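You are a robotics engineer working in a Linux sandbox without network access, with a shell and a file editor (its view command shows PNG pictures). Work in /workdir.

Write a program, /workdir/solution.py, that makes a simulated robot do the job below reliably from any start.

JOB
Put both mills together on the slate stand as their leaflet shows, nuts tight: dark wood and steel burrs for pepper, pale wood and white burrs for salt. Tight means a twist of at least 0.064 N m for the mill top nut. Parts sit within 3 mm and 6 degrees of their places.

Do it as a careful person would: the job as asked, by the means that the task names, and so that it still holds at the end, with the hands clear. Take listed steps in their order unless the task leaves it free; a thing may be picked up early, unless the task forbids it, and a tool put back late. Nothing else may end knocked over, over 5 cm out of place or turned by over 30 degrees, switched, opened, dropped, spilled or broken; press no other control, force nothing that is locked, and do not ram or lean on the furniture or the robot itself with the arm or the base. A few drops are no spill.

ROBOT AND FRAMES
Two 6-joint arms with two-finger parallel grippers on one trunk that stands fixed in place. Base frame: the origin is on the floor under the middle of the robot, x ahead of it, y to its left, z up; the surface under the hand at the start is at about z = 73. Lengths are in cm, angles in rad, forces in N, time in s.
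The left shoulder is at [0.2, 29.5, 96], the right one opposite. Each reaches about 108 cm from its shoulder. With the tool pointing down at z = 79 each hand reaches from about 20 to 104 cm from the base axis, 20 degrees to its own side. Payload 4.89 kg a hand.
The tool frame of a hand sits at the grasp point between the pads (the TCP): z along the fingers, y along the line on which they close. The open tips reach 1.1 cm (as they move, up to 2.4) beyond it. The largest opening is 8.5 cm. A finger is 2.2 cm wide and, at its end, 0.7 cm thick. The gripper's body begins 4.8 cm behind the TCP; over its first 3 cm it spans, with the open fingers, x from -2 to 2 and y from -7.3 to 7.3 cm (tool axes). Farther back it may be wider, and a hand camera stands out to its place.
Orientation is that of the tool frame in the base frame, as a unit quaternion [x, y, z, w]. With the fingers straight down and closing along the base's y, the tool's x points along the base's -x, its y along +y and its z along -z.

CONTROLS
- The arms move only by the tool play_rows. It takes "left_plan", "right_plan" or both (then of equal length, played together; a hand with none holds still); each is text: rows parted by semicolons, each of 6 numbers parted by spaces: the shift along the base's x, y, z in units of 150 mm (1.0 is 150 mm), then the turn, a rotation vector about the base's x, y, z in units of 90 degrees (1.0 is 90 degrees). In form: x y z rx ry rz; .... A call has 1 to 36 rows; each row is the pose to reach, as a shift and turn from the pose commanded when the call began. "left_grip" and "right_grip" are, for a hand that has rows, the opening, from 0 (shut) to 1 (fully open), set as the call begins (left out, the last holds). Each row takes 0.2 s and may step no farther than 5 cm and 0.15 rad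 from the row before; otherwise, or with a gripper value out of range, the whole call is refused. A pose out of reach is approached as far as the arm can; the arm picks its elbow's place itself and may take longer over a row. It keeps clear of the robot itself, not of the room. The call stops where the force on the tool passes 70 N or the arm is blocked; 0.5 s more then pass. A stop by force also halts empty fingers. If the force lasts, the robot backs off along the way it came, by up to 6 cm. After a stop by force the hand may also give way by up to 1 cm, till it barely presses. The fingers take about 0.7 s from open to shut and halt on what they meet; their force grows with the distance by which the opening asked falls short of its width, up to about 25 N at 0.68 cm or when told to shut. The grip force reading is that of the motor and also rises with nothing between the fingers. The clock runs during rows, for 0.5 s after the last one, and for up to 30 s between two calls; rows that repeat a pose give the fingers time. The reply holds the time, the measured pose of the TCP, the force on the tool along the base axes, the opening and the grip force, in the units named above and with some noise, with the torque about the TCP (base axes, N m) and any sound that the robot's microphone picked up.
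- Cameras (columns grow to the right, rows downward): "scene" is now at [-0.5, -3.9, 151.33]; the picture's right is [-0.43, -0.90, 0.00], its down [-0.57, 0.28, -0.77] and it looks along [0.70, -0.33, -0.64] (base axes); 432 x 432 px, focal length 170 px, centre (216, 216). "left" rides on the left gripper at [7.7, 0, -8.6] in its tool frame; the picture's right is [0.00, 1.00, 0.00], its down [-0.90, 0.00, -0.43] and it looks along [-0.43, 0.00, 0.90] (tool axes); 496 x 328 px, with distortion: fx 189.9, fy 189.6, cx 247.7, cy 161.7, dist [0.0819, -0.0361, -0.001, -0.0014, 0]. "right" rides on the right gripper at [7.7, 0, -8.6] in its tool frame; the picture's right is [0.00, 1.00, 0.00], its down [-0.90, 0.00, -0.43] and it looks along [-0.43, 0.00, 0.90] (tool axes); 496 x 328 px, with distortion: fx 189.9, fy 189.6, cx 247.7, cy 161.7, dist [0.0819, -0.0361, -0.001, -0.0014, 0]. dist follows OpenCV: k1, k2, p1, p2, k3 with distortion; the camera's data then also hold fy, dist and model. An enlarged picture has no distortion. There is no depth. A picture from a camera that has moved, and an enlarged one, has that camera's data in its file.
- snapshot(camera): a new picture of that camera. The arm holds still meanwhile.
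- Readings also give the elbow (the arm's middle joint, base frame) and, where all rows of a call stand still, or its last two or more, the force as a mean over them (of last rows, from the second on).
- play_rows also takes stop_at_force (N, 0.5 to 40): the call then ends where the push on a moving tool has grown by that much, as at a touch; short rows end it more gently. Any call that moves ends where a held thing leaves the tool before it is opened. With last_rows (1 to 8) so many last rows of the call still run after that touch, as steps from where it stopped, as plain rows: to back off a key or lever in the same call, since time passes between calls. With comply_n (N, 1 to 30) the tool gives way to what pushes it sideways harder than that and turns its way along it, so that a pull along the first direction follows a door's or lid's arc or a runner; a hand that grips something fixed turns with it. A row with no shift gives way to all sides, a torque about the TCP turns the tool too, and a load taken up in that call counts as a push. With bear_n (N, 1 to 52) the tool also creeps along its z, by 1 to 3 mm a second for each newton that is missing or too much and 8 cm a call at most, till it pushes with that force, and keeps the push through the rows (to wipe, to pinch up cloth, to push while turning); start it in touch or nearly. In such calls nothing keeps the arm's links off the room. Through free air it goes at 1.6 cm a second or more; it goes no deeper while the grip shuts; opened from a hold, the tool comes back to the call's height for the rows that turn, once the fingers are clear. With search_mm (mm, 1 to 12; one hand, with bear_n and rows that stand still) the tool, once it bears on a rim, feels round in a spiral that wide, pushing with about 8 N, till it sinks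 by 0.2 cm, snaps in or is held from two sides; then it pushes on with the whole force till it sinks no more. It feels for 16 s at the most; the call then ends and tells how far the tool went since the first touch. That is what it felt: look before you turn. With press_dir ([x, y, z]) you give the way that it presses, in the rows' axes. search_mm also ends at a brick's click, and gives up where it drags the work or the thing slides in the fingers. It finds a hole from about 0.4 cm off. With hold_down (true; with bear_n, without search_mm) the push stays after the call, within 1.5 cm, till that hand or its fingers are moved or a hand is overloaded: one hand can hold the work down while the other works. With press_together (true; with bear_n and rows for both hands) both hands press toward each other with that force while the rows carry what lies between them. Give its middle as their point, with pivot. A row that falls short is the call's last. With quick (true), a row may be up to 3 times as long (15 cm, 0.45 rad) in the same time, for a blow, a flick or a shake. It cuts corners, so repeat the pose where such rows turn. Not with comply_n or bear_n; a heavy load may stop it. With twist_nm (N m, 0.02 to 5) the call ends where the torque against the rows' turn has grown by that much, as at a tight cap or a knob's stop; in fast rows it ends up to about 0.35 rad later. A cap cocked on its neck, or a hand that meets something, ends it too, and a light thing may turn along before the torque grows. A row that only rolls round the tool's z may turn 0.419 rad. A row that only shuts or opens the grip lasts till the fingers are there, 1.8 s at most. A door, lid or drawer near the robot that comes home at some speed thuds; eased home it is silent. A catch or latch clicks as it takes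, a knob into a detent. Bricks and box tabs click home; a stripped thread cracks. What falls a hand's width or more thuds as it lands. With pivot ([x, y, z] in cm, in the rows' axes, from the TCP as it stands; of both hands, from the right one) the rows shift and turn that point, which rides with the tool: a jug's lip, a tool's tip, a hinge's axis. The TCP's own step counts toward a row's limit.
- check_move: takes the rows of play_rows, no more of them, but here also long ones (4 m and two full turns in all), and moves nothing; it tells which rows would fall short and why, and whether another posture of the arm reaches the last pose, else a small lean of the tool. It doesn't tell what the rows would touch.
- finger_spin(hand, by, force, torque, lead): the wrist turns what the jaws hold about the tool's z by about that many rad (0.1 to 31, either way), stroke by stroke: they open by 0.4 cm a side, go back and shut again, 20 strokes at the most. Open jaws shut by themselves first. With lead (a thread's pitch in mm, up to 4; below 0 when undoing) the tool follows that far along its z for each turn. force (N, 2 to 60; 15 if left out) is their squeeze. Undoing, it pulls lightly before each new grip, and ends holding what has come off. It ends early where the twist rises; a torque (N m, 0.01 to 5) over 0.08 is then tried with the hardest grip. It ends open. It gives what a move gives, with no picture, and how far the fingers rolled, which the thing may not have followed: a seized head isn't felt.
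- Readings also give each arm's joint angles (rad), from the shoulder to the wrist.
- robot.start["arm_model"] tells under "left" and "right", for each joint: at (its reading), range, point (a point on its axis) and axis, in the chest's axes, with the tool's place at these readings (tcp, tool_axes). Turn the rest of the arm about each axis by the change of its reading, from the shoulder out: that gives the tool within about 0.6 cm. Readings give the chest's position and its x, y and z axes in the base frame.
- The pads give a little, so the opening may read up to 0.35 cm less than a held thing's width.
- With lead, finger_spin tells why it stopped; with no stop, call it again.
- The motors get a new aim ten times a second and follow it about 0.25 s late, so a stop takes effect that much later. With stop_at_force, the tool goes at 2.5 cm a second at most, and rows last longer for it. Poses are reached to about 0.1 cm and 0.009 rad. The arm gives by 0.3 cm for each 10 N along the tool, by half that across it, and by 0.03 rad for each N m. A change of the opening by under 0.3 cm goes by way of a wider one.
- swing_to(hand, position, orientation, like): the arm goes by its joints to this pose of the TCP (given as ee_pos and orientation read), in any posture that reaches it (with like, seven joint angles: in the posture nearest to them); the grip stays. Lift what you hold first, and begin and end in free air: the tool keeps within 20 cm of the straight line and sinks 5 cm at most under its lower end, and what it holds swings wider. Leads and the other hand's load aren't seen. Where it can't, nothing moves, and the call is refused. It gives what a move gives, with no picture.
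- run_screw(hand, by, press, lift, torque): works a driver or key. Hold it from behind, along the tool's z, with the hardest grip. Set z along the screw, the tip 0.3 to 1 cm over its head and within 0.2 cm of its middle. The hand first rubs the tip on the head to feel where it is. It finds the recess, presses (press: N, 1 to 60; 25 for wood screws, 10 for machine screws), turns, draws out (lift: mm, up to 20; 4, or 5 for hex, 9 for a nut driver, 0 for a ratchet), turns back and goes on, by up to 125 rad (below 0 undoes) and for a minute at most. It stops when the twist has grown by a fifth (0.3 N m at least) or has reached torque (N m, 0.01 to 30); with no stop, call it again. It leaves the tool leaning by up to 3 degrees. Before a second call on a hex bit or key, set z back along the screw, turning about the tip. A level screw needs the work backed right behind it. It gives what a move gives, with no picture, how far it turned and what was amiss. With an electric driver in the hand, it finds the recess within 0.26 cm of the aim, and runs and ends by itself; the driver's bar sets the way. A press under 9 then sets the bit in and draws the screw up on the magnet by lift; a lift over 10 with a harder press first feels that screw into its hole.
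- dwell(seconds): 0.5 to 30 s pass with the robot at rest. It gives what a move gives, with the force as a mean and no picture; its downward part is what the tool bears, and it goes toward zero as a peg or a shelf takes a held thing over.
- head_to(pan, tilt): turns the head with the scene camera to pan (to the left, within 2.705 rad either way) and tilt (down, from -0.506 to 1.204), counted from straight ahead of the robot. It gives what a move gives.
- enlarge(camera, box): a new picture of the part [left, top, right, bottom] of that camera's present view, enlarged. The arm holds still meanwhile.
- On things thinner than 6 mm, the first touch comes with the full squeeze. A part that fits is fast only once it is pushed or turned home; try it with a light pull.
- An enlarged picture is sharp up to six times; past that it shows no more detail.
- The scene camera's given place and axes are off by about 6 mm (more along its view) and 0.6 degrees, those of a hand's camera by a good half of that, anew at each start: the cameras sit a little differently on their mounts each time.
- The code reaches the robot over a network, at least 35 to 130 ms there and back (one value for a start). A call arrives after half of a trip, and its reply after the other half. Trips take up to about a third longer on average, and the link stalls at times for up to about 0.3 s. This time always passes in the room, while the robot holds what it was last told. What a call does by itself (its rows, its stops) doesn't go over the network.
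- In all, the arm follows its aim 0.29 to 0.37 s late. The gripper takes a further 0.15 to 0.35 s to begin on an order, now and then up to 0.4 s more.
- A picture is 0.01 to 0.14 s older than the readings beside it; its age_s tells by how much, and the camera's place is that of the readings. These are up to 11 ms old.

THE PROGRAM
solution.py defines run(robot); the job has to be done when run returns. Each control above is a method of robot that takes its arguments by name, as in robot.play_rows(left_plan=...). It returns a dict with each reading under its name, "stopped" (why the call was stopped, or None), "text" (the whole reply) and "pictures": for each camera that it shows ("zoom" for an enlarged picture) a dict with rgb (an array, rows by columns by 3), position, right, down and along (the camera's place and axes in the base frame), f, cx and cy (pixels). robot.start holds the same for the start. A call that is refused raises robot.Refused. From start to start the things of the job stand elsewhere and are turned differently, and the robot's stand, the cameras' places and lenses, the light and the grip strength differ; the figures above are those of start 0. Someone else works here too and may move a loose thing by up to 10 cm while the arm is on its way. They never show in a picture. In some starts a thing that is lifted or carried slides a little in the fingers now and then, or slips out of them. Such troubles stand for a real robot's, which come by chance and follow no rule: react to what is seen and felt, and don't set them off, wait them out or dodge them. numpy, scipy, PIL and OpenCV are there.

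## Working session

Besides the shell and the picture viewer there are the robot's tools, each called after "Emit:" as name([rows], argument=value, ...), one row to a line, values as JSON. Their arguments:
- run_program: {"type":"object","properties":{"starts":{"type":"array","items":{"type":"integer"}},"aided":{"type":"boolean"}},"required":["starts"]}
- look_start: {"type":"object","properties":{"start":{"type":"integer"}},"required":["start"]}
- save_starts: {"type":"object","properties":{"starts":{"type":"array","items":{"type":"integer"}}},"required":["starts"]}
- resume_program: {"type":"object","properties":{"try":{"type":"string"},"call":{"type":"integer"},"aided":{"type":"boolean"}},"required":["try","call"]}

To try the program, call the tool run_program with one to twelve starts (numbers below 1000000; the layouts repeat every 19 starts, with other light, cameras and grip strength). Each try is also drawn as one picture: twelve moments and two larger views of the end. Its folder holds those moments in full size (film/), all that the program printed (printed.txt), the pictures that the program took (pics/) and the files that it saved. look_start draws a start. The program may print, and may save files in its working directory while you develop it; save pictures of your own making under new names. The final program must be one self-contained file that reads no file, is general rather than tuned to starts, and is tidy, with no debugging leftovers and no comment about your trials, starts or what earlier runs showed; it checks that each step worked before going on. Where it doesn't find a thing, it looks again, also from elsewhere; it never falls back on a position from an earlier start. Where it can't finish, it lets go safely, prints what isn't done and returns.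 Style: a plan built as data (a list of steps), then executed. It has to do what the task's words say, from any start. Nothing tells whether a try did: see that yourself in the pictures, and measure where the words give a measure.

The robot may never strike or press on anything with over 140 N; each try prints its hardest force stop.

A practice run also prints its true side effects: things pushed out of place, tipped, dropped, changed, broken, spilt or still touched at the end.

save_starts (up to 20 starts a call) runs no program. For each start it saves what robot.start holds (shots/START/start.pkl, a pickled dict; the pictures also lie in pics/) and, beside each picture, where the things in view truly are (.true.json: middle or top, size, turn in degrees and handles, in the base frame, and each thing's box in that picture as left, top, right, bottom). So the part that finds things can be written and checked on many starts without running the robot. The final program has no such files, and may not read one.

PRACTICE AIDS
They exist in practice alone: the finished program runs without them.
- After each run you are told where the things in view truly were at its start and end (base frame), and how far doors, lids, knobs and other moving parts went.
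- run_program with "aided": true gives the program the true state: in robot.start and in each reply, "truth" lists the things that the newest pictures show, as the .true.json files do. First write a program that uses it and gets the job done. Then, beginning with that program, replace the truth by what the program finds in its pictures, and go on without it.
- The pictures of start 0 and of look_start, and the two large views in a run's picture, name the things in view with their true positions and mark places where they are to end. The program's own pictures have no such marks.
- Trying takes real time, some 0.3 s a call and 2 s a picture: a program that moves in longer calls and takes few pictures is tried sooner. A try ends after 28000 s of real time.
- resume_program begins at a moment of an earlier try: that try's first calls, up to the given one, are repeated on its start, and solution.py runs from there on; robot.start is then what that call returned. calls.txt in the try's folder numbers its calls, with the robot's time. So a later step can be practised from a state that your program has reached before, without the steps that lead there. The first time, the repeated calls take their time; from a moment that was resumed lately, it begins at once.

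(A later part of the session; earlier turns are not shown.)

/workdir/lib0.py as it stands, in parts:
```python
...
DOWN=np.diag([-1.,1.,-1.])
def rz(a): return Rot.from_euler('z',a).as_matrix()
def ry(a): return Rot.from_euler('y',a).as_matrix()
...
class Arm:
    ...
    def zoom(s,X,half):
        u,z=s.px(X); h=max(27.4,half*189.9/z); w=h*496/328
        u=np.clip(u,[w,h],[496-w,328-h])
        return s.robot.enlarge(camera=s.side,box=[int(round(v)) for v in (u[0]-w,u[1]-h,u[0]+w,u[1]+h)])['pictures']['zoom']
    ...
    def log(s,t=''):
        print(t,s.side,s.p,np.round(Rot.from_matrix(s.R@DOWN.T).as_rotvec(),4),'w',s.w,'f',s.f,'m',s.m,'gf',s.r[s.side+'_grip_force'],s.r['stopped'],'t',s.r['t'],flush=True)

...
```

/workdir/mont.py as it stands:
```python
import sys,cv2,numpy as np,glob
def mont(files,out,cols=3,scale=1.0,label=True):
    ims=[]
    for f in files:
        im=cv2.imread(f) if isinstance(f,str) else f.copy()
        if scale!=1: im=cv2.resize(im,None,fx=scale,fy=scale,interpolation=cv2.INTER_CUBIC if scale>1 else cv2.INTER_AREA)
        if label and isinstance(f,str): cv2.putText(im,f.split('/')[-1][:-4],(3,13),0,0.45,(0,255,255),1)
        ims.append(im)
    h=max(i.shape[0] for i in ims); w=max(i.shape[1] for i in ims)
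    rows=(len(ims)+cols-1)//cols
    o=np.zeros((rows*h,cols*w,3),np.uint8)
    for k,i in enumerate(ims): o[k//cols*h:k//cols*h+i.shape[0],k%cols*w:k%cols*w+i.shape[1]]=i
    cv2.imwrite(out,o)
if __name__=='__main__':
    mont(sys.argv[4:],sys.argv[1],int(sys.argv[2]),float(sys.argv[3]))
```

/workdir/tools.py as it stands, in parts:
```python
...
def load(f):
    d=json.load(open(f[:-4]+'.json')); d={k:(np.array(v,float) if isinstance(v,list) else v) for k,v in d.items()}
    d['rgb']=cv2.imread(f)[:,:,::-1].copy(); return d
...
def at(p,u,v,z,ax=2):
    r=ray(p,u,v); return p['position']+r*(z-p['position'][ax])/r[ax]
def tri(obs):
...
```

Emit:
run_program(starts=[2], aided=true)

```text
start 2: the program ran to its end; ended at 251 s after 121 calls; force stops 0; side effects: none; picture: runs/011_start2/film.png
truly, at the start (base frame, cm): slate mill stand middle [70.8, -25.5, 74.6], turned -96.0 degrees; foot ring middle [59.9, -21.9, 73.8], turned -176.0 degrees; steel burr shaft middle [81.7, -22.3, 80.3], turned -90.0 degrees; steel burr ring middle [66.7, -5.9, 73.6], turned 51.0 degrees; burr spring middle [77.5, 4.4, 74.1], turned 151.0 degrees; pepper mill body middle [50.7, 0.6, 76.8], turned 40.0 degrees; top bearing middle [78.7, -5.3, 73.8], turned 32.0 degrees; pepper mill head middle [46.4, -9.7, 74.7], turned 54.0 degrees; foot ring middle [47.3, -23.3, 73.8], turned -11.0 degrees; ceramic burr shaft middle [81.7, -33.7, 80.3], turned -90.0 degrees; ceramic burr ring middle [70.9, -49.6, 73.6], turned -67.0 degrees; burr spring middle [80.5, -53.5, 74.1], turned 158.0 degrees; salt mill body middle [49.4, -49.2, 76.8], turned 121.0 degrees; top bearing middle [57.6, -44.9, 73.8], turned 34.0 degrees; salt mill head middle [87.1,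 -59.2, 74.7], turned -163.0 degrees; mill top nut middle [48.9, -15.9, 73.8], turned -9.0 degrees
truly, at the end (base frame, cm): slate mill stand middle [70.8, -25.5, 74.6], turned -96.0 degrees; foot ring middle [59.8, -21.9, 73.8], turned -175.0 degrees; steel burr shaft middle [81.8, -22.2, 80.3], turned -90.0 degrees; steel burr ring middle [66.7, -5.8, 73.6], turned 51.0 degrees; burr spring middle [77.5, 4.4, 74.1], turned 151.0 degrees; pepper mill body middle [50.6, 0.5, 76.8], turned 40.0 degrees; top bearing middle [78.7, -5.3, 73.8], turned 32.0 degrees; pepper mill head middle [46.4, -9.7, 74.7], turned 53.0 degrees; foot ring middle [47.3, -23.3, 73.8], turned -11.0 degrees; ceramic burr shaft middle [81.7, -33.7, 80.3], turned -90.0 degrees; ceramic burr ring middle [70.9, -49.6, 73.6], turned -67.0 degrees; burr spring middle [80.5, -53.5, 74.1], turned 158.0 degrees; top bearing middle [57.6, -44.9, 73.8], turned 34.0 degrees; salt mill head middle [87.1, -59.2, 74.7], turned -163.0 degrees; mill top nut middle [48.6, -15.8, 73.8], turned 0.0 degrees; mill top nut middle [53.7, -30.4, 73.8], turned -24.0 degrees
side right [ 60.   -11.93 100.84] [0. 0. 0.] w 4.99 f [ 0.3  0.2 -1. ] m [0.   0.01 0.01] gf 33.0 None t 22.0
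under right [ 60.02 -15.22 100.99] [ 1.307   0.     -0.0021] w 4.99 f [ 0.4  0.9 -0.2] m [-0.03  0.03  0.01] gf 32.5 None t 26.0
side right [ 59.94 -11.89 100.97] [-0.004  0.002 -0.004] w 3.57 f [-0.7 -0.1 -0.8] m [-0.01 -0.01  0.01] gf 25.4 None t 57.1
under right [ 60.07 -15.05 100.94] [ 1.3098 -0.0022  0.0022] w 3.57 f [ 0.2  0.8 -0.3] m [-0.03  0.02  0.01] gf 24.9 None t 61.1
side right [ 59.95 -12.03 101.08] [-0.002 -0.002  0.002] w 4.76 f [ 0.2 -0.3 -1.7] m [0.   0.02 0.  ] gf 24.6 None t 91.7
under right [ 59.94 -14.87 100.92] [ 1.3098  0.     -0.0022] w 4.76 f [ 0.3 -0.9 -0.2] m [-0.06 -0.05 -0.01] gf 24.2 None t 95.7
side right [ 59.84 -11.98 101.02] [ 0.    -0.004  0.006] w 3.19 f [-0.9 -0.1 -0.2] m [ 0.   -0.01  0.  ] gf 28.5 None t 127.0
under right [ 60.12 -14.95 100.91] [1.3098 0.0065 0.0043] w 3.19 f [ 0.2 -0.1 -0.1] m [-0.02 -0.02  0.  ] gf 28.2 None t 131.1
side right [ 59.9  -12.27 101.04] [0.002 0.002 0.   ] w 4.82 f [ 0.1 -0.5 -0.3] m [ 0.01  0.   -0.02] gf 24.2 None t 162.9
under right [ 60.13 -14.76 100.96] [ 1.3042 -0.0021  0.    ] w 4.82 f [-0.1 -0.4 -0.5] m [ 0.   -0.01 -0.03] gf 24.3 None t 166.9
side right [ 60.1  -12.03 100.97] [0.    0.    0.004] w 1.92 f [-0.3 -0.2 -0.7] m [0.01 0.01 0.  ] gf 23.3 None t 197.6
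under right [ 60.01 -14.96 101.05] [ 1.3126  0.0022 -0.0022] w 1.92 f [ 0.6 -0.6 -0.3] m [0. 0. 0.] gf 23.3 None t 201.6
side right [ 60.38 -12.11 101.2 ] [0.002 0.002 0.   ] w 0.61 f [-0.1  0.1 -0.2] m [-0.02 -0.01  0.  ] gf 40.0 None t 232.4
under right [ 59.79 -15.09 100.94] [ 1.3026 -0.0021  0.    ] w 0.61 f [ 0.  -0.1 -0.4] m [-0.07 -0.02 -0.01] gf 39.8 None t 236.4
```

```bash
cd /workdir && python mont.py /tmp/m.png 4 0.75 $(ls runs/011_start2/pics/*zoom.png)
```

```text
(no output)
```

View /tmp/m.png

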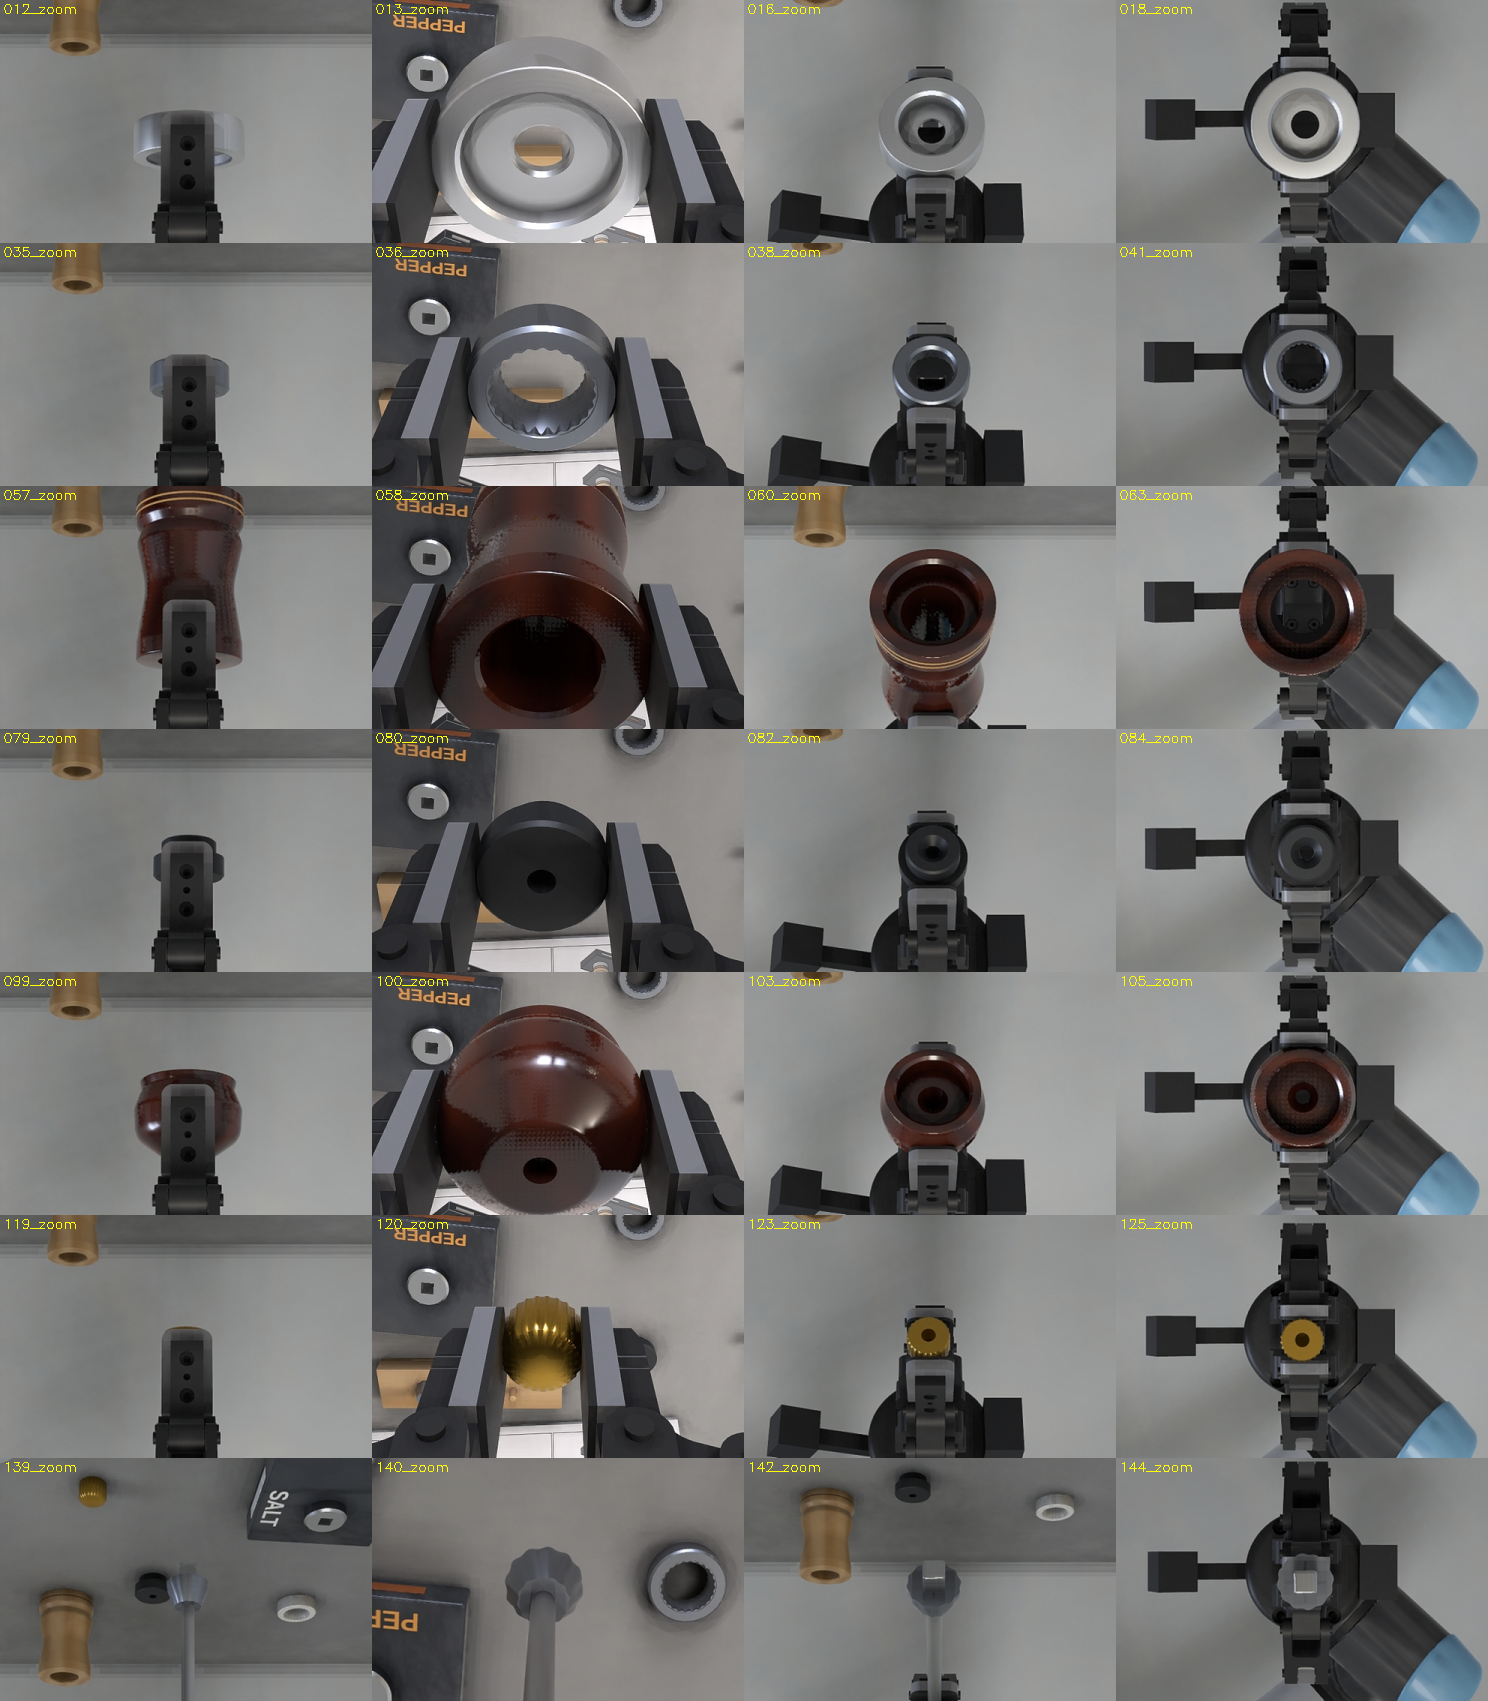

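```bash
mkdir -p /workdir/src && cd /workdir
cat > src/a_base.py <<'EOF'
"""Put the pepper mill and the salt mill together on their slate stand.

Lengths are in cm and angles in rad, in the robot's base frame.
"""
import itertools
from dataclasses import dataclass

import cv2
import numpy as np
from scipy.optimize import least_squares
from scipy.spatial.transform import Rotation

TABLE = 73.0
UP = np.array([0.0, 0.0, 1.0])
rad = np.radians


class Stuck(Exception):
    """A step cannot go on as planned."""


def turn(axis, angle):
    return Rotation.from_rotvec(np.asarray(axis, float) * angle).as_matrix()


def unit(v):
    return v / (np.linalg.norm(v, axis=-1, keepdims=True) + 1e-12)


def heading(yaw):
    return np.array([np.cos(yaw), np.sin(yaw), 0.0])


def wrap(angle, period=2 * np.pi):
    return (angle + period / 2) % period - period / 2


def angle_between(a, b):
    return float(np.arccos(np.clip(unit(a) @ unit(b), -1, 1)))


def flat_distance(a, b):
    return float(np.hypot(a[0] - b[0], a[1] - b[1]))


def grid(*axes):
    return np.stack(np.meshgrid(*axes, indexing="ij"), -1).reshape(-1, len(axes))

EOF
cat > src/b_shapes.py <<'EOF'

# ---------------------------------------------------------------- shapes

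class Turned:
    """A part with an axis. Its outline has rows (radius, height, edge strength) and runs
    outward along the bottom, up the outside and back over the top."""

    CELL = 0.02

    def __init__(self, *outline):
        rows = np.array(outline, float)
        self.r, self.z, self.strength = rows.T
        self.radius, self.height = self.r.max(), self.z.max()
        self.side = np.roll(rows[:, :2], -1, 0) - rows[:, :2]
        self.normal = unit(self.side[:, ::-1] * [1, -1])
        solid = np.zeros((int(self.height / self.CELL) + 9, int(self.radius / self.CELL) + 5), np.uint8)
        corners = np.round(rows[:, :2] / self.CELL).astype(np.int32) + [0, 4]
        cv2.fillPoly(solid, [corners], 1)
        self.solid = cv2.erode(solid, np.ones((3, 3), np.uint8)).astype(bool)

    def _frame(self, origin, frame, eye):
        """Axes with z along the part and x toward the eye, and the eye in these axes."""
        axis = frame[:, 2]
        offset = eye - origin
        across = unit(offset - (offset @ axis) * axis + 1e-6 * frame[:, 0])
        axes = np.array([across, np.cross(axis, across), axis])
        return axes, axes @ offset

    def _unhidden(self, points, eye):
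        reach = np.hypot(2 * self.radius, self.height)
        steps = 0.05 + reach * np.linspace(0, 1, 36) ** 1.6
        probe = points[:, None] + unit(eye - points)[:, None] * steps[:, None]
        row = np.clip(probe[..., 2] / self.CELL + 4.5, 0, self.solid.shape[0] - 1).astype(int)
        col = np.clip(np.hypot(probe[..., 0], probe[..., 1]) / self.CELL + 0.5, 0, self.solid.shape[1] - 1).astype(int)
        return ~self.solid[row, col].any(1)

    def _facing(self, cos, eye):
        return self.normal[:, :1] * (eye[0] * cos - self.r[:, None]) + self.normal[:, 1:] * (eye[2] - self.z[:, None])

    def edges(self, origin, frame, eye, count=40):
        """The rims and the silhouette as the eye sees them: points, length vectors and strengths."""
        axes, eye = self._frame(origin, frame, eye)
        phi = (np.arange(count) + 0.5) * 2 * np.pi / count
        front = self._facing(np.cos(phi), eye) > 0
        before = np.roll(front, 1, 0)
        strength = np.where(front != before, 1.0, self.strength[:, None] * front) * (self.r[:, None] > 0)
        i, k = np.nonzero(strength)
        points = [np.c_[self.r[i] * np.cos(phi[k]), self.r[i] * np.sin(phi[k]), self.z[i]]]
        along = [np.c_[-np.sin(phi[k]), np.cos(phi[k]), 0 * k] * (self.r[i] * 2 * np.pi / count)[:, None]]
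        strengths = [strength[i, k]]
        for j, ((nr, nz), (dr, dz)) in enumerate(zip(self.normal, self.side)):
            if nr < 0.05:
                continue
            cos = (self.r[j] - nz * (eye[2] - self.z[j]) / nr) / max(eye[0], 1e-6)
            if abs(cos) < 1:
                n = int(np.ceil(np.hypot(dr, dz) * count / 12))
                share = (np.arange(n) + 0.5) / n
                for sin in np.sqrt(1 - cos ** 2) * np.array([1, -1]):
                    r = self.r[j] + dr * share
                    points.append(np.c_[r * cos, r * sin, self.z[j] + dz * share])
                    along.append(np.tile(np.array([dr * cos, dr * sin, dz]) / n, (n, 1)))
                    strengths.append(np.ones(n))
        points, along, strengths = map(np.concatenate, (points, along, strengths))
        seen = self._unhidden(points, eye)
        return origin + points[seen] @ axes, along[seen] @ axes, strengths[seen]

    def surface(self, origin, frame, eye, count=24):
        """Points of the faces that the eye sees, with their normals and the areas they show."""
        axes, eye = self._frame(origin, frame, eye)
        phi = (np.arange(count) + 0.5) * 2 * np.pi / count
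        length = np.linalg.norm(self.side, axis=1)
        pieces = np.ceil(length / 0.4).astype(int)
        j = np.repeat(np.arange(len(pieces)), pieces)
        share = np.concatenate([(np.arange(n) + 0.5) / n for n in pieces])
        r, z = self.r[j] + self.side[j, 0] * share, self.z[j] + self.side[j, 1] * share
        ring = np.c_[np.cos(phi), np.sin(phi), 0 * phi]
        points = (r[:, None, None] * ring + z[:, None, None] * UP).reshape(-1, 3)
        normals = (self.normal[j, 0, None, None] * ring + self.normal[j, 1, None, None] * UP).reshape(-1, 3)
        area = np.repeat(r * length[j] / pieces[j], count) * (normals * unit(eye - points)).sum(1)
        seen = (area > 0) & self._unhidden(points, eye)
        return origin + points[seen] @ axes, normals[seen] @ axes, area[seen]

    def drop(self, axis):
        """How far the part reaches below the middle of its bottom when its axis points this way."""
        return float(np.max(self.r * np.hypot(axis[0], axis[1]) - self.z * axis[2]))


class Outline:
    """Straight edges, given as chains of corners in the thing's own axes."""

    def __init__(self, *chains, step=0.4):
        points, along = [], []
        for chain in chains:
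            for a, b in itertools.pairwise(np.array(chain, float)):
                n = int(np.ceil(np.linalg.norm(b - a) / step))
                points.append(a + np.outer((np.arange(n) + 0.5) / n, b - a))
                along.append(np.tile((b - a) / n, (n, 1)))
        self.points, self.along = np.concatenate(points), np.concatenate(along)

    def edges(self, origin, frame, eye, count=None):
        return origin + self.points @ frame.T, self.along @ frame.T, np.ones(len(self.points))


def rectangle(length, width, z=0.0, x=0.0):
    return [(x + a * length / 2, b * width / 2, z) for a, b in ((1, 1), (-1, 1), (-1, -1), (1, -1), (1, 1))]


def circle(radius, z=0.0, x=0.0):
    return [(x + radius * np.cos(a), radius * np.sin(a), z) for a in np.linspace(0, 2 * np.pi, 33)]


FOOT = Turned((1.6, 0, 1), (2.5, 0, 0.5), (2.5, 1.55, 1), (1.87, 1.55, 1), (1.85, 1.0, 0.4), (0.68, 1.0, 1),
              (0.66, 0.8, 1), (1.55, 0.8, 0.4))
SHAFT = Turned((0, 0, 0), (0.45, 0, 0), (0.45, 1.0, 0), (1.0, 1.0, 0.3), (0.63, 2.1, 0.6), (0.3, 2.1, 0.3),
               (0.3, 13.1, 0), (0.15, 13.3, 0), (0, 13.3, 0))
RING = Turned((1.3, 0, 1), (1.8, 0, 0.5), (1.8, 1.2, 1), (1.2, 1.2, 1), (1.1, 0.6, 0))
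SPRING = Turned((0.4, 0, 1), *((0.57, z, 1) for z in np.linspace(0, 2.2, 10)), (0.4, 2.2, 1))
BODY = Turned((1.9, 0, 1), (2.5, 0, 0.5), (2.5, 1.0, 0), (2.15, 1.5, 0), (2.38, 2.2, 0), (2.15, 3.4, 0), (2.0, 4.5, 0),
              (2.15, 5.8, 0), (2.38, 7.0, 0), (2.38, 7.6, 1), (1.35, 7.6, 1), (1.3, 1.0, 0.5), (1.9, 1.0, 0.3))
BEARING = Turned((0.65, 0, 0.6), (1.22, 0, 0.6), (1.22, 0.8, 0.3), (1.6, 0.8, 0.6), (1.6, 1.7, 0.7), (0.35, 1.7, 1),
                 (0.35, 0.4, 0.3))
HEAD = Turned((1.7, 0, 1), (2.15, 0, 0.5), (2.1, 0.5, 0), (2.43, 1.4, 0), (2.35, 2.3, 0), (1.8, 3.0, 0),
              (1.25, 3.4, 0.4), (0.35, 3.4, 1), (0.35, 1.4, 0.5), (0.7, 1.0, 0.4), (1.7, 1.0, 0.3))
NUT = Turned((0.33, 0, 1), (0.97, 0, 0.5), (0.97, 1.25, 0), (0.7, 1.5, 0), (0, 1.6, 0), (0, 1.0, 0), (0.3, 1.0, 0))

EOF
cat > dev.py <<'EOF'
import json,cv2,numpy as np,glob,pickle,os,time,sys
np.set_printoptions(precision=3,suppress=True,linewidth=170)
for f in sorted(glob.glob('/workdir/src/*.py')): exec(compile(open(f).read(),f,'exec'))
from mont import mont
def raw(f):
    d=json.load(open(f[:-4]+'.json')); d={k:(np.array(v,float) if isinstance(v,list) else v) for k,v in d.items()}
    d['rgb']=cv2.imread(f)[:,:,::-1].copy(); return d
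def draw(pic,items,scale=2,im=None,col=(0,255,0)):
    if im is None: im=cv2.resize(np.ascontiguousarray(pic.rgb[:,:,::-1]),None,fx=scale,fy=scale,interpolation=cv2.INTER_CUBIC)
    for shape,o,F in items:
        P,T,w=shape.edges(o,F,pic.eye,96)
        u,z=pic.project(P)
        for q,ww in zip((u+0.5)*scale-0.5,w):
            if np.all(np.abs(q)<5000): cv2.circle(im,(int(round(q[0])),int(round(q[1]))),0 if scale<2 else 1,col if ww>0.75 else (255,128,0),-1)
    return im
EOF
python - <<'EOF'
import sys; sys.path.insert(0,'/workdir')
import os; os.chdir('/workdir')
from mont import mont
import cv2
fs=['runs/007_start2/pics/031_zoom.png','runs/007_start2/pics/050_zoom.png','runs/007_start2/pics/041_zoom.png','runs/007_start2/pics/060_zoom.png']
mont([cv2.imread(f)[::-1,::-1].copy() for f in fs],'/tmp/m.png',2,1.5)
EOF
```

```text
(no output)
```

View /tmp/m.png

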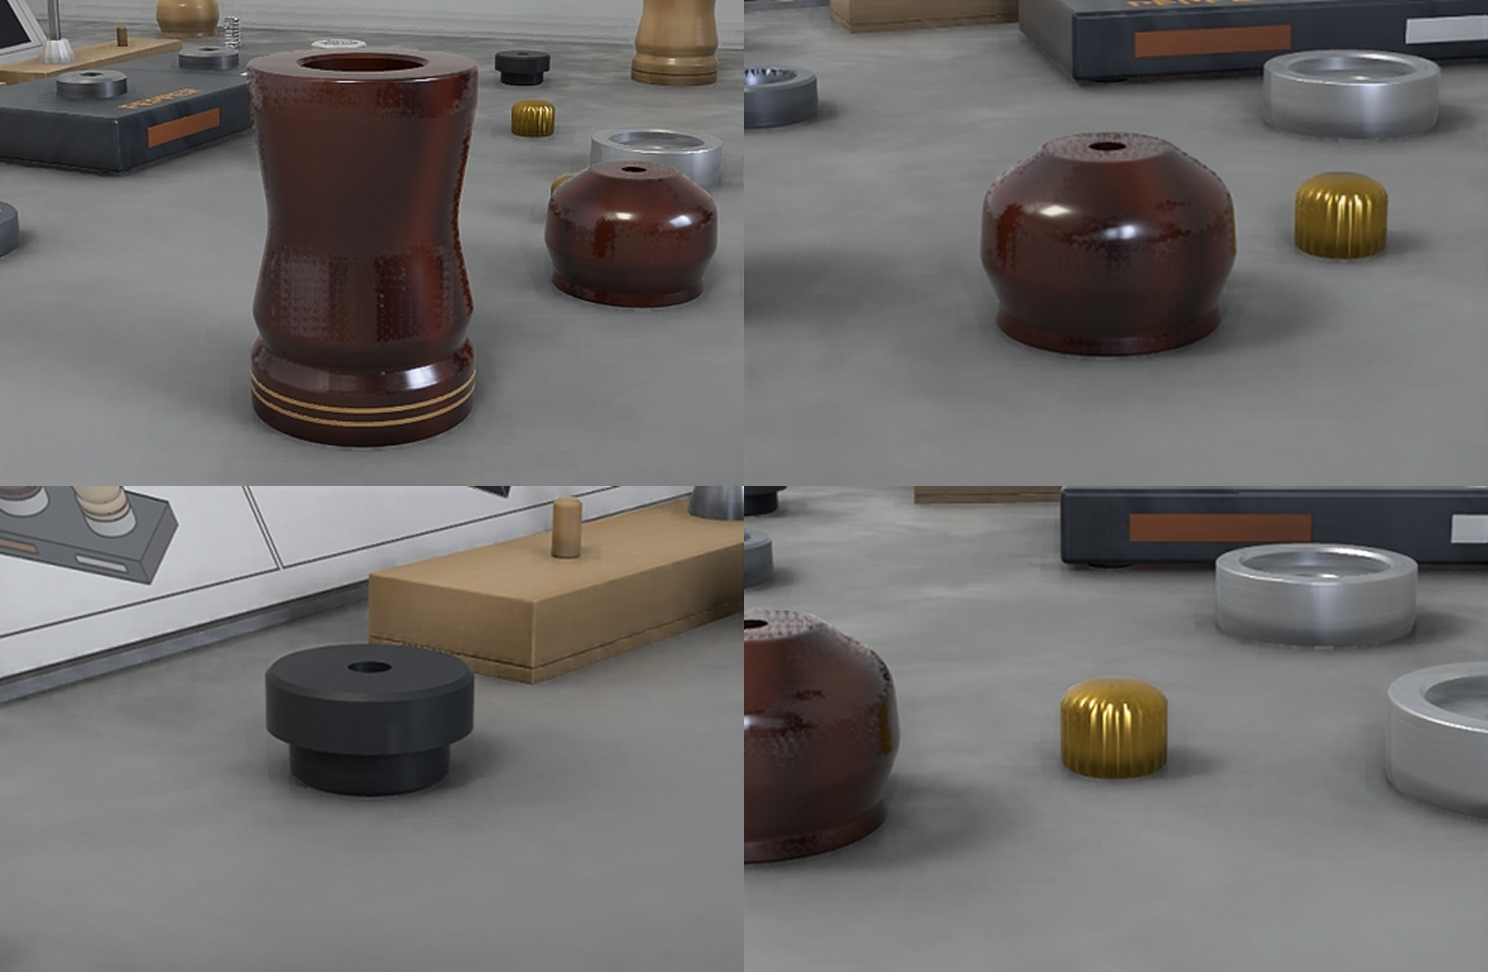

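```bash
cd /workdir && cat > src/c_vision.py <<'EOF'

# ---------------------------------------------------------------- pictures

class Picture:
    """An enlarged picture of the hand camera, placed with the measured error of the camera's mount."""

    def __init__(self, shot, mount):
        self.rgb = np.ascontiguousarray(shot["rgb"])
        self.given_eye = np.array(shot["position"], float)
        self.given_axes = np.array([shot["right"], shot["down"], shot["along"]], float).T
        self.f, self.middle = float(shot["f"]), np.array([shot["cx"], shot["cy"]], float)
        self.size = np.array(self.rgb.shape[1::-1])
        self.log = np.log(self.rgb.astype(np.float32) + 10)
        self.fields = {}
        self.remount(mount)

    def remount(self, mount):
        self.eye = self.given_eye + self.given_axes @ mount[:3]
        self.axes = self.given_axes @ Rotation.from_rotvec(mount[3:]).as_matrix()

    def local(self, points):
        return (points - self.eye) @ self.axes

    def pixels(self, local):
        return local[..., :2] * (self.f / np.maximum(local[..., 2:], 1.0)) + self.middle

    def project(self, points):
        local = self.local(points)
        return self.pixels(local), local[..., 2]

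    def holds(self, pixels, border=2):
        u, v = pixels[..., 0], pixels[..., 1]
        return (u > border) & (v > border) & (u < self.size[0] - 1 - border) & (v < self.size[1] - 1 - border)

    def ray(self, pixel):
        return unit(self.axes @ np.append((pixel - self.middle) / self.f, 1.0))

    def field(self, blur):
        """Edge directions as doubled angles, of length 1 on a clear edge and 0 on plain ground."""
        level = max(0, int(round(2 * np.log2(max(blur, 1e-3)))))
        if level not in self.fields:
            sigma = 2 ** (level / 2)
            fine = max(1.0, 0.4 * sigma)
            smooth = cv2.GaussianBlur(self.log, (0, 0), fine)
            gx, gy = (cv2.Sobel(smooth, cv2.CV_32F, *order, scale=fine / 8) for order in ((1, 0), (0, 1)))
            xx, yy, xy = ((a * b).mean(2) for a, b in ((gx, gx), (gy, gy), (gx, gy)))
            floor = max(0.02 ** 2, 6 * float(np.median((xx + yy)[::4, ::4])))
            field = np.dstack([xx - yy, 2 * xy]) / (xx + yy + min(floor, 0.04 ** 2))[..., None]
            self.fields[level] = cv2.GaussianBlur(field, (0, 0), 0.7 * sigma)
        return self.fields[level]


def sample(image, pixels):
    """The image's values at a table of pixels."""
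    pixels = np.asarray(pixels, np.float32)
    return np.concatenate([cv2.remap(image, pixels[k:k + 30000], None, cv2.INTER_LINEAR)
                           for k in range(0, len(pixels), 30000)])


def match(shape, origin, frame, pictures, shifts, spins=None, blur=0.06):
    """For each shift and spin of a shape, how well its edges lie on those of the pictures (1 at best)."""
    total, weight, whole = np.zeros(len(shifts)), np.zeros(len(shifts)), 1e-6
    edges = {}
    for picture in pictures:
        eye = tuple(picture.eye)
        if eye not in edges:
            edges[eye] = shape.edges(origin, frame, picture.eye, 40 if blur < 0.15 else 24)
        points, along, strength = edges[eye]
        local = picture.local(points)
        if len(points) == 0 or local[:, 2].min() < 3:
            continue
        scale = picture.f / local[:, 2].mean()
        line = picture.pixels(local + along @ picture.axes) - picture.pixels(local)
        length = np.hypot(*line.T)
        angle = 2 * np.arctan2(line[:, 1], line[:, 0])
        share = (strength * length / scale).astype(np.float32)
        moved = local.astype(np.float32) + (shifts @ picture.axes).astype(np.float32)[:, None]
        if spins is not None:
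            turned = (Rotation.from_rotvec(spins).as_matrix() - np.eye(3)).transpose(0, 2, 1)
            moved += (points - origin) @ turned @ picture.axes
        pixels = picture.pixels(moved)
        inside = picture.holds(pixels)
        if inside.any():
            seen = sample(picture.field(blur * scale), pixels)
            total -= ((seen[..., 0] * np.cos(angle) + seen[..., 1] * np.sin(angle)) * inside) @ share
            weight += inside @ share
            whole = max(whole, share.sum())
    return total / np.maximum(weight, 0.7 * whole)


def slide(direction):
    return np.r_[direction, 0, 0, 0]


def swing(axis, lever, arm=(0, 0, 0)):
    """A turn that moves things by 1 cm at the lever's length, about a point at arm from the origin."""
    return np.r_[np.cross(arm, axis), axis] / lever


FLAT = [slide([1, 0, 0]), slide([0, 1, 0])]
SPACE = FLAT + [slide(UP)]


def refine(shape, origin, frame, pictures, free, span=0.4, step=0.2, finest=0.012):
    """Move a shape in the free ways till it fits the pictures best. Returns origin, frame and match."""
    free = np.array(free, float)
    reach = np.broadcast_to(np.ceil(np.asarray(span) / step), len(free))
    while step > finest:
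        moves = grid(*(np.arange(-n, n + 1) for n in reach)) * step @ free
        spins = moves[:, 3:] if free[:, 3:].any() else None
        best = moves[np.argmax(match(shape, origin, frame, pictures, moves[:, :3], spins, max(0.8 * step, 0.04)))]
        origin, frame = origin + best[:3], turn(best[3:], 1) @ frame
        reach, step = np.full(len(free), 2 if len(free) < 5 else 1), step / 2
    return origin, frame, float(match(shape, origin, frame, pictures, np.zeros((1, 3)))[0])

EOF
cat > t1.py <<'EOF'
from dev import *
Z=np.zeros(6)
P=lambda n:Picture(raw(f'runs/007_start2/pics/{n:03d}_zoom.png'),Z)
ims=[]
for sh,xy,ns in ((RING,(66.7,-5.9),(6,11)),(SPRING,(77.5,4.4),(16,21)),(BODY,(50.7,.6),(26,31)),(BEARING,(78.7,-5.3),(36,41)),(HEAD,(46.4,-9.7),(46,50)),(NUT,(48.9,-15.9),(55,60)),(FOOT,(59.9,-21.9),(65,70))):
    for n in ns:
        p=P(n); t=time.time()
        o,F,s=refine(sh,np.r_[xy,73.],np.eye(3),[p],SPACE,0.6)
        print(n,o,round(s,2),round(time.time()-t,2))
        im=draw(p,[(sh,o,F)],2); u=p.project(o+[0,0,sh.height/2])[0]*2
        h=320 if sh is BODY else 220
        c=cv2.getRectSubPix(im,(2*h if sh is not BODY else 440,2*h),tuple(map(float,u)))[::-1,::-1]
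        ims.append(cv2.resize(c,None,fx=220/h,fy=220/h,interpolation=cv2.INTER_AREA) if 0 else c.copy())
mont([i for k,i in enumerate(ims) if k in(4,5,8,9)]+[i for k,i in enumerate(ims) if k not in(4,5,8,9)][:0],'/tmp/m.png',4)
mont([i for k,i in enumerate(ims) if k not in(4,5,8,9)],'/tmp/m2.png',4)
EOF
python t1.py
```

```text
6 [66.925 -5.925 72.825] 0.54 0.16
11 [66.775 -5.875 73.1  ] 0.64 0.15
16 [77.65   4.413 73.125] 0.5 0.27
21 [77.875  3.562 72.5  ] 0.36 0.14
26 [50.888  0.6   72.75 ] 0.75 0.26
31 [50.788  0.625 73.112] 0.74 0.19
36 [78.763 -5.325 73.225] 0.69 0.19
41 [79.    -5.575 72.987] 0.65 0.16
46 [46.525 -9.7   72.025] 0.77 0.16
50 [46.425 -9.612 73.062] 0.73 0.15
55 [ 49.075 -15.975  73.225] 0.67 0.11
60 [ 49.025 -15.85   73.05 ] 0.86 0.14
65 [ 60.15  -21.9    72.725] 0.82 0.18
70 [ 60.112 -22.025  73.062] 0.64 0.16
```

View /tmp/m.png

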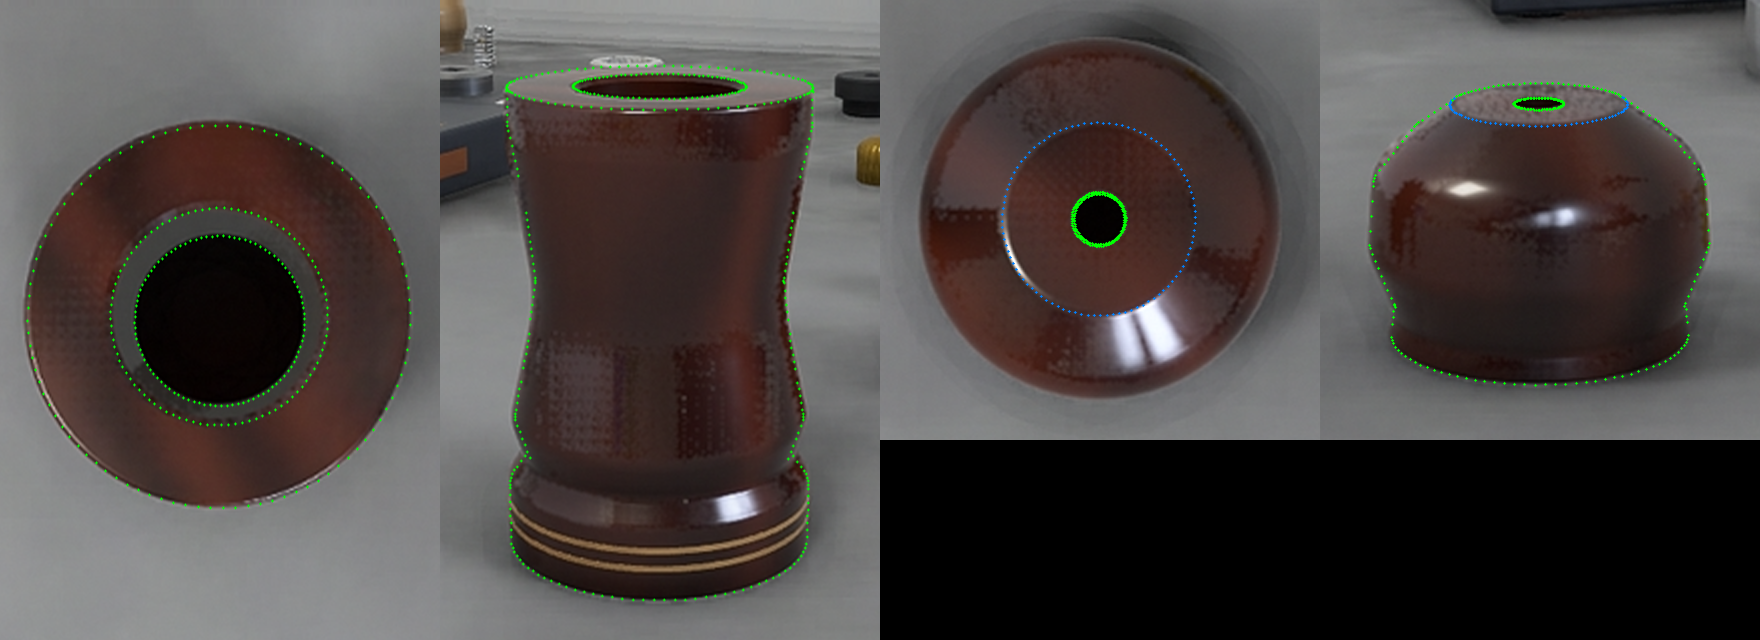

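View /tmp/m2.png

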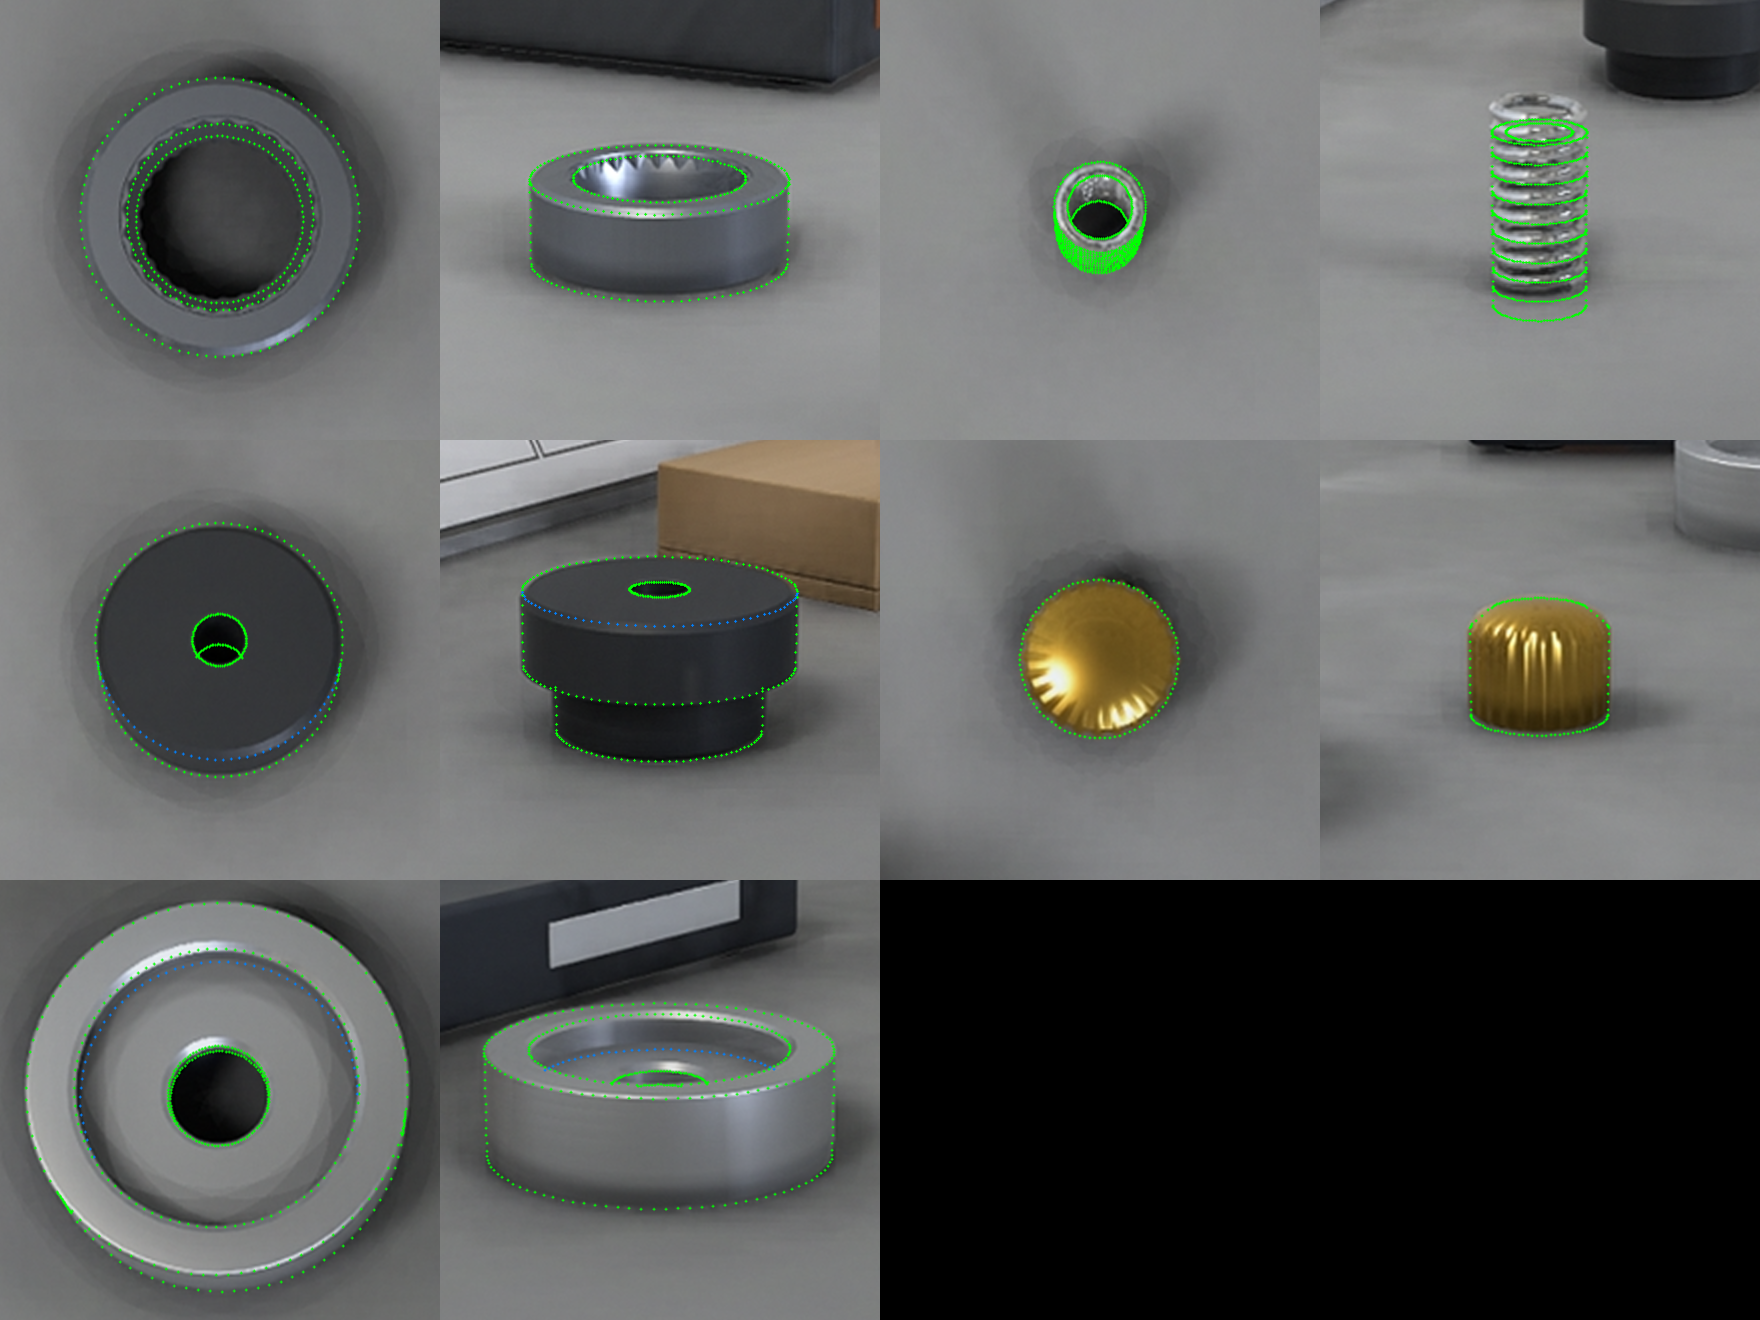

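```bash
cd /workdir && cat > t2.py <<'EOF'
from dev import *
s=HEAD
eye=np.array([0.1,0,20.])
print(s._facing(np.array([1.,-1]),eye))
pts=np.array([[2.35,0,2.3]])
print(s._unhidden(pts,eye), s.solid.shape)
fs=[]
for st in (0,3,7,10):
    z=sorted(glob.glob(f'runs/010_start{st}/pics/*zoom.png'))[24:]
    fs+=z[::2]
mont([cv2.imread(f)[:,86:410] for f in fs],'/tmp/m.png',6,0.8)
EOF
python t2.py
```

```text
[[-20.    -20.   ]
 [ -0.05   -0.249]
 [ -8.591  -8.778]
 [ -0.674  -0.873]
 [  9.166   9.009]
 [ 12.749  12.631]
 [ 16.6    16.6  ]
 [  0.25    0.45 ]
 [-12.06  -11.91 ]
 [-19.    -19.   ]
 [  1.6     1.8  ]]
[ True] (179, 126)
```

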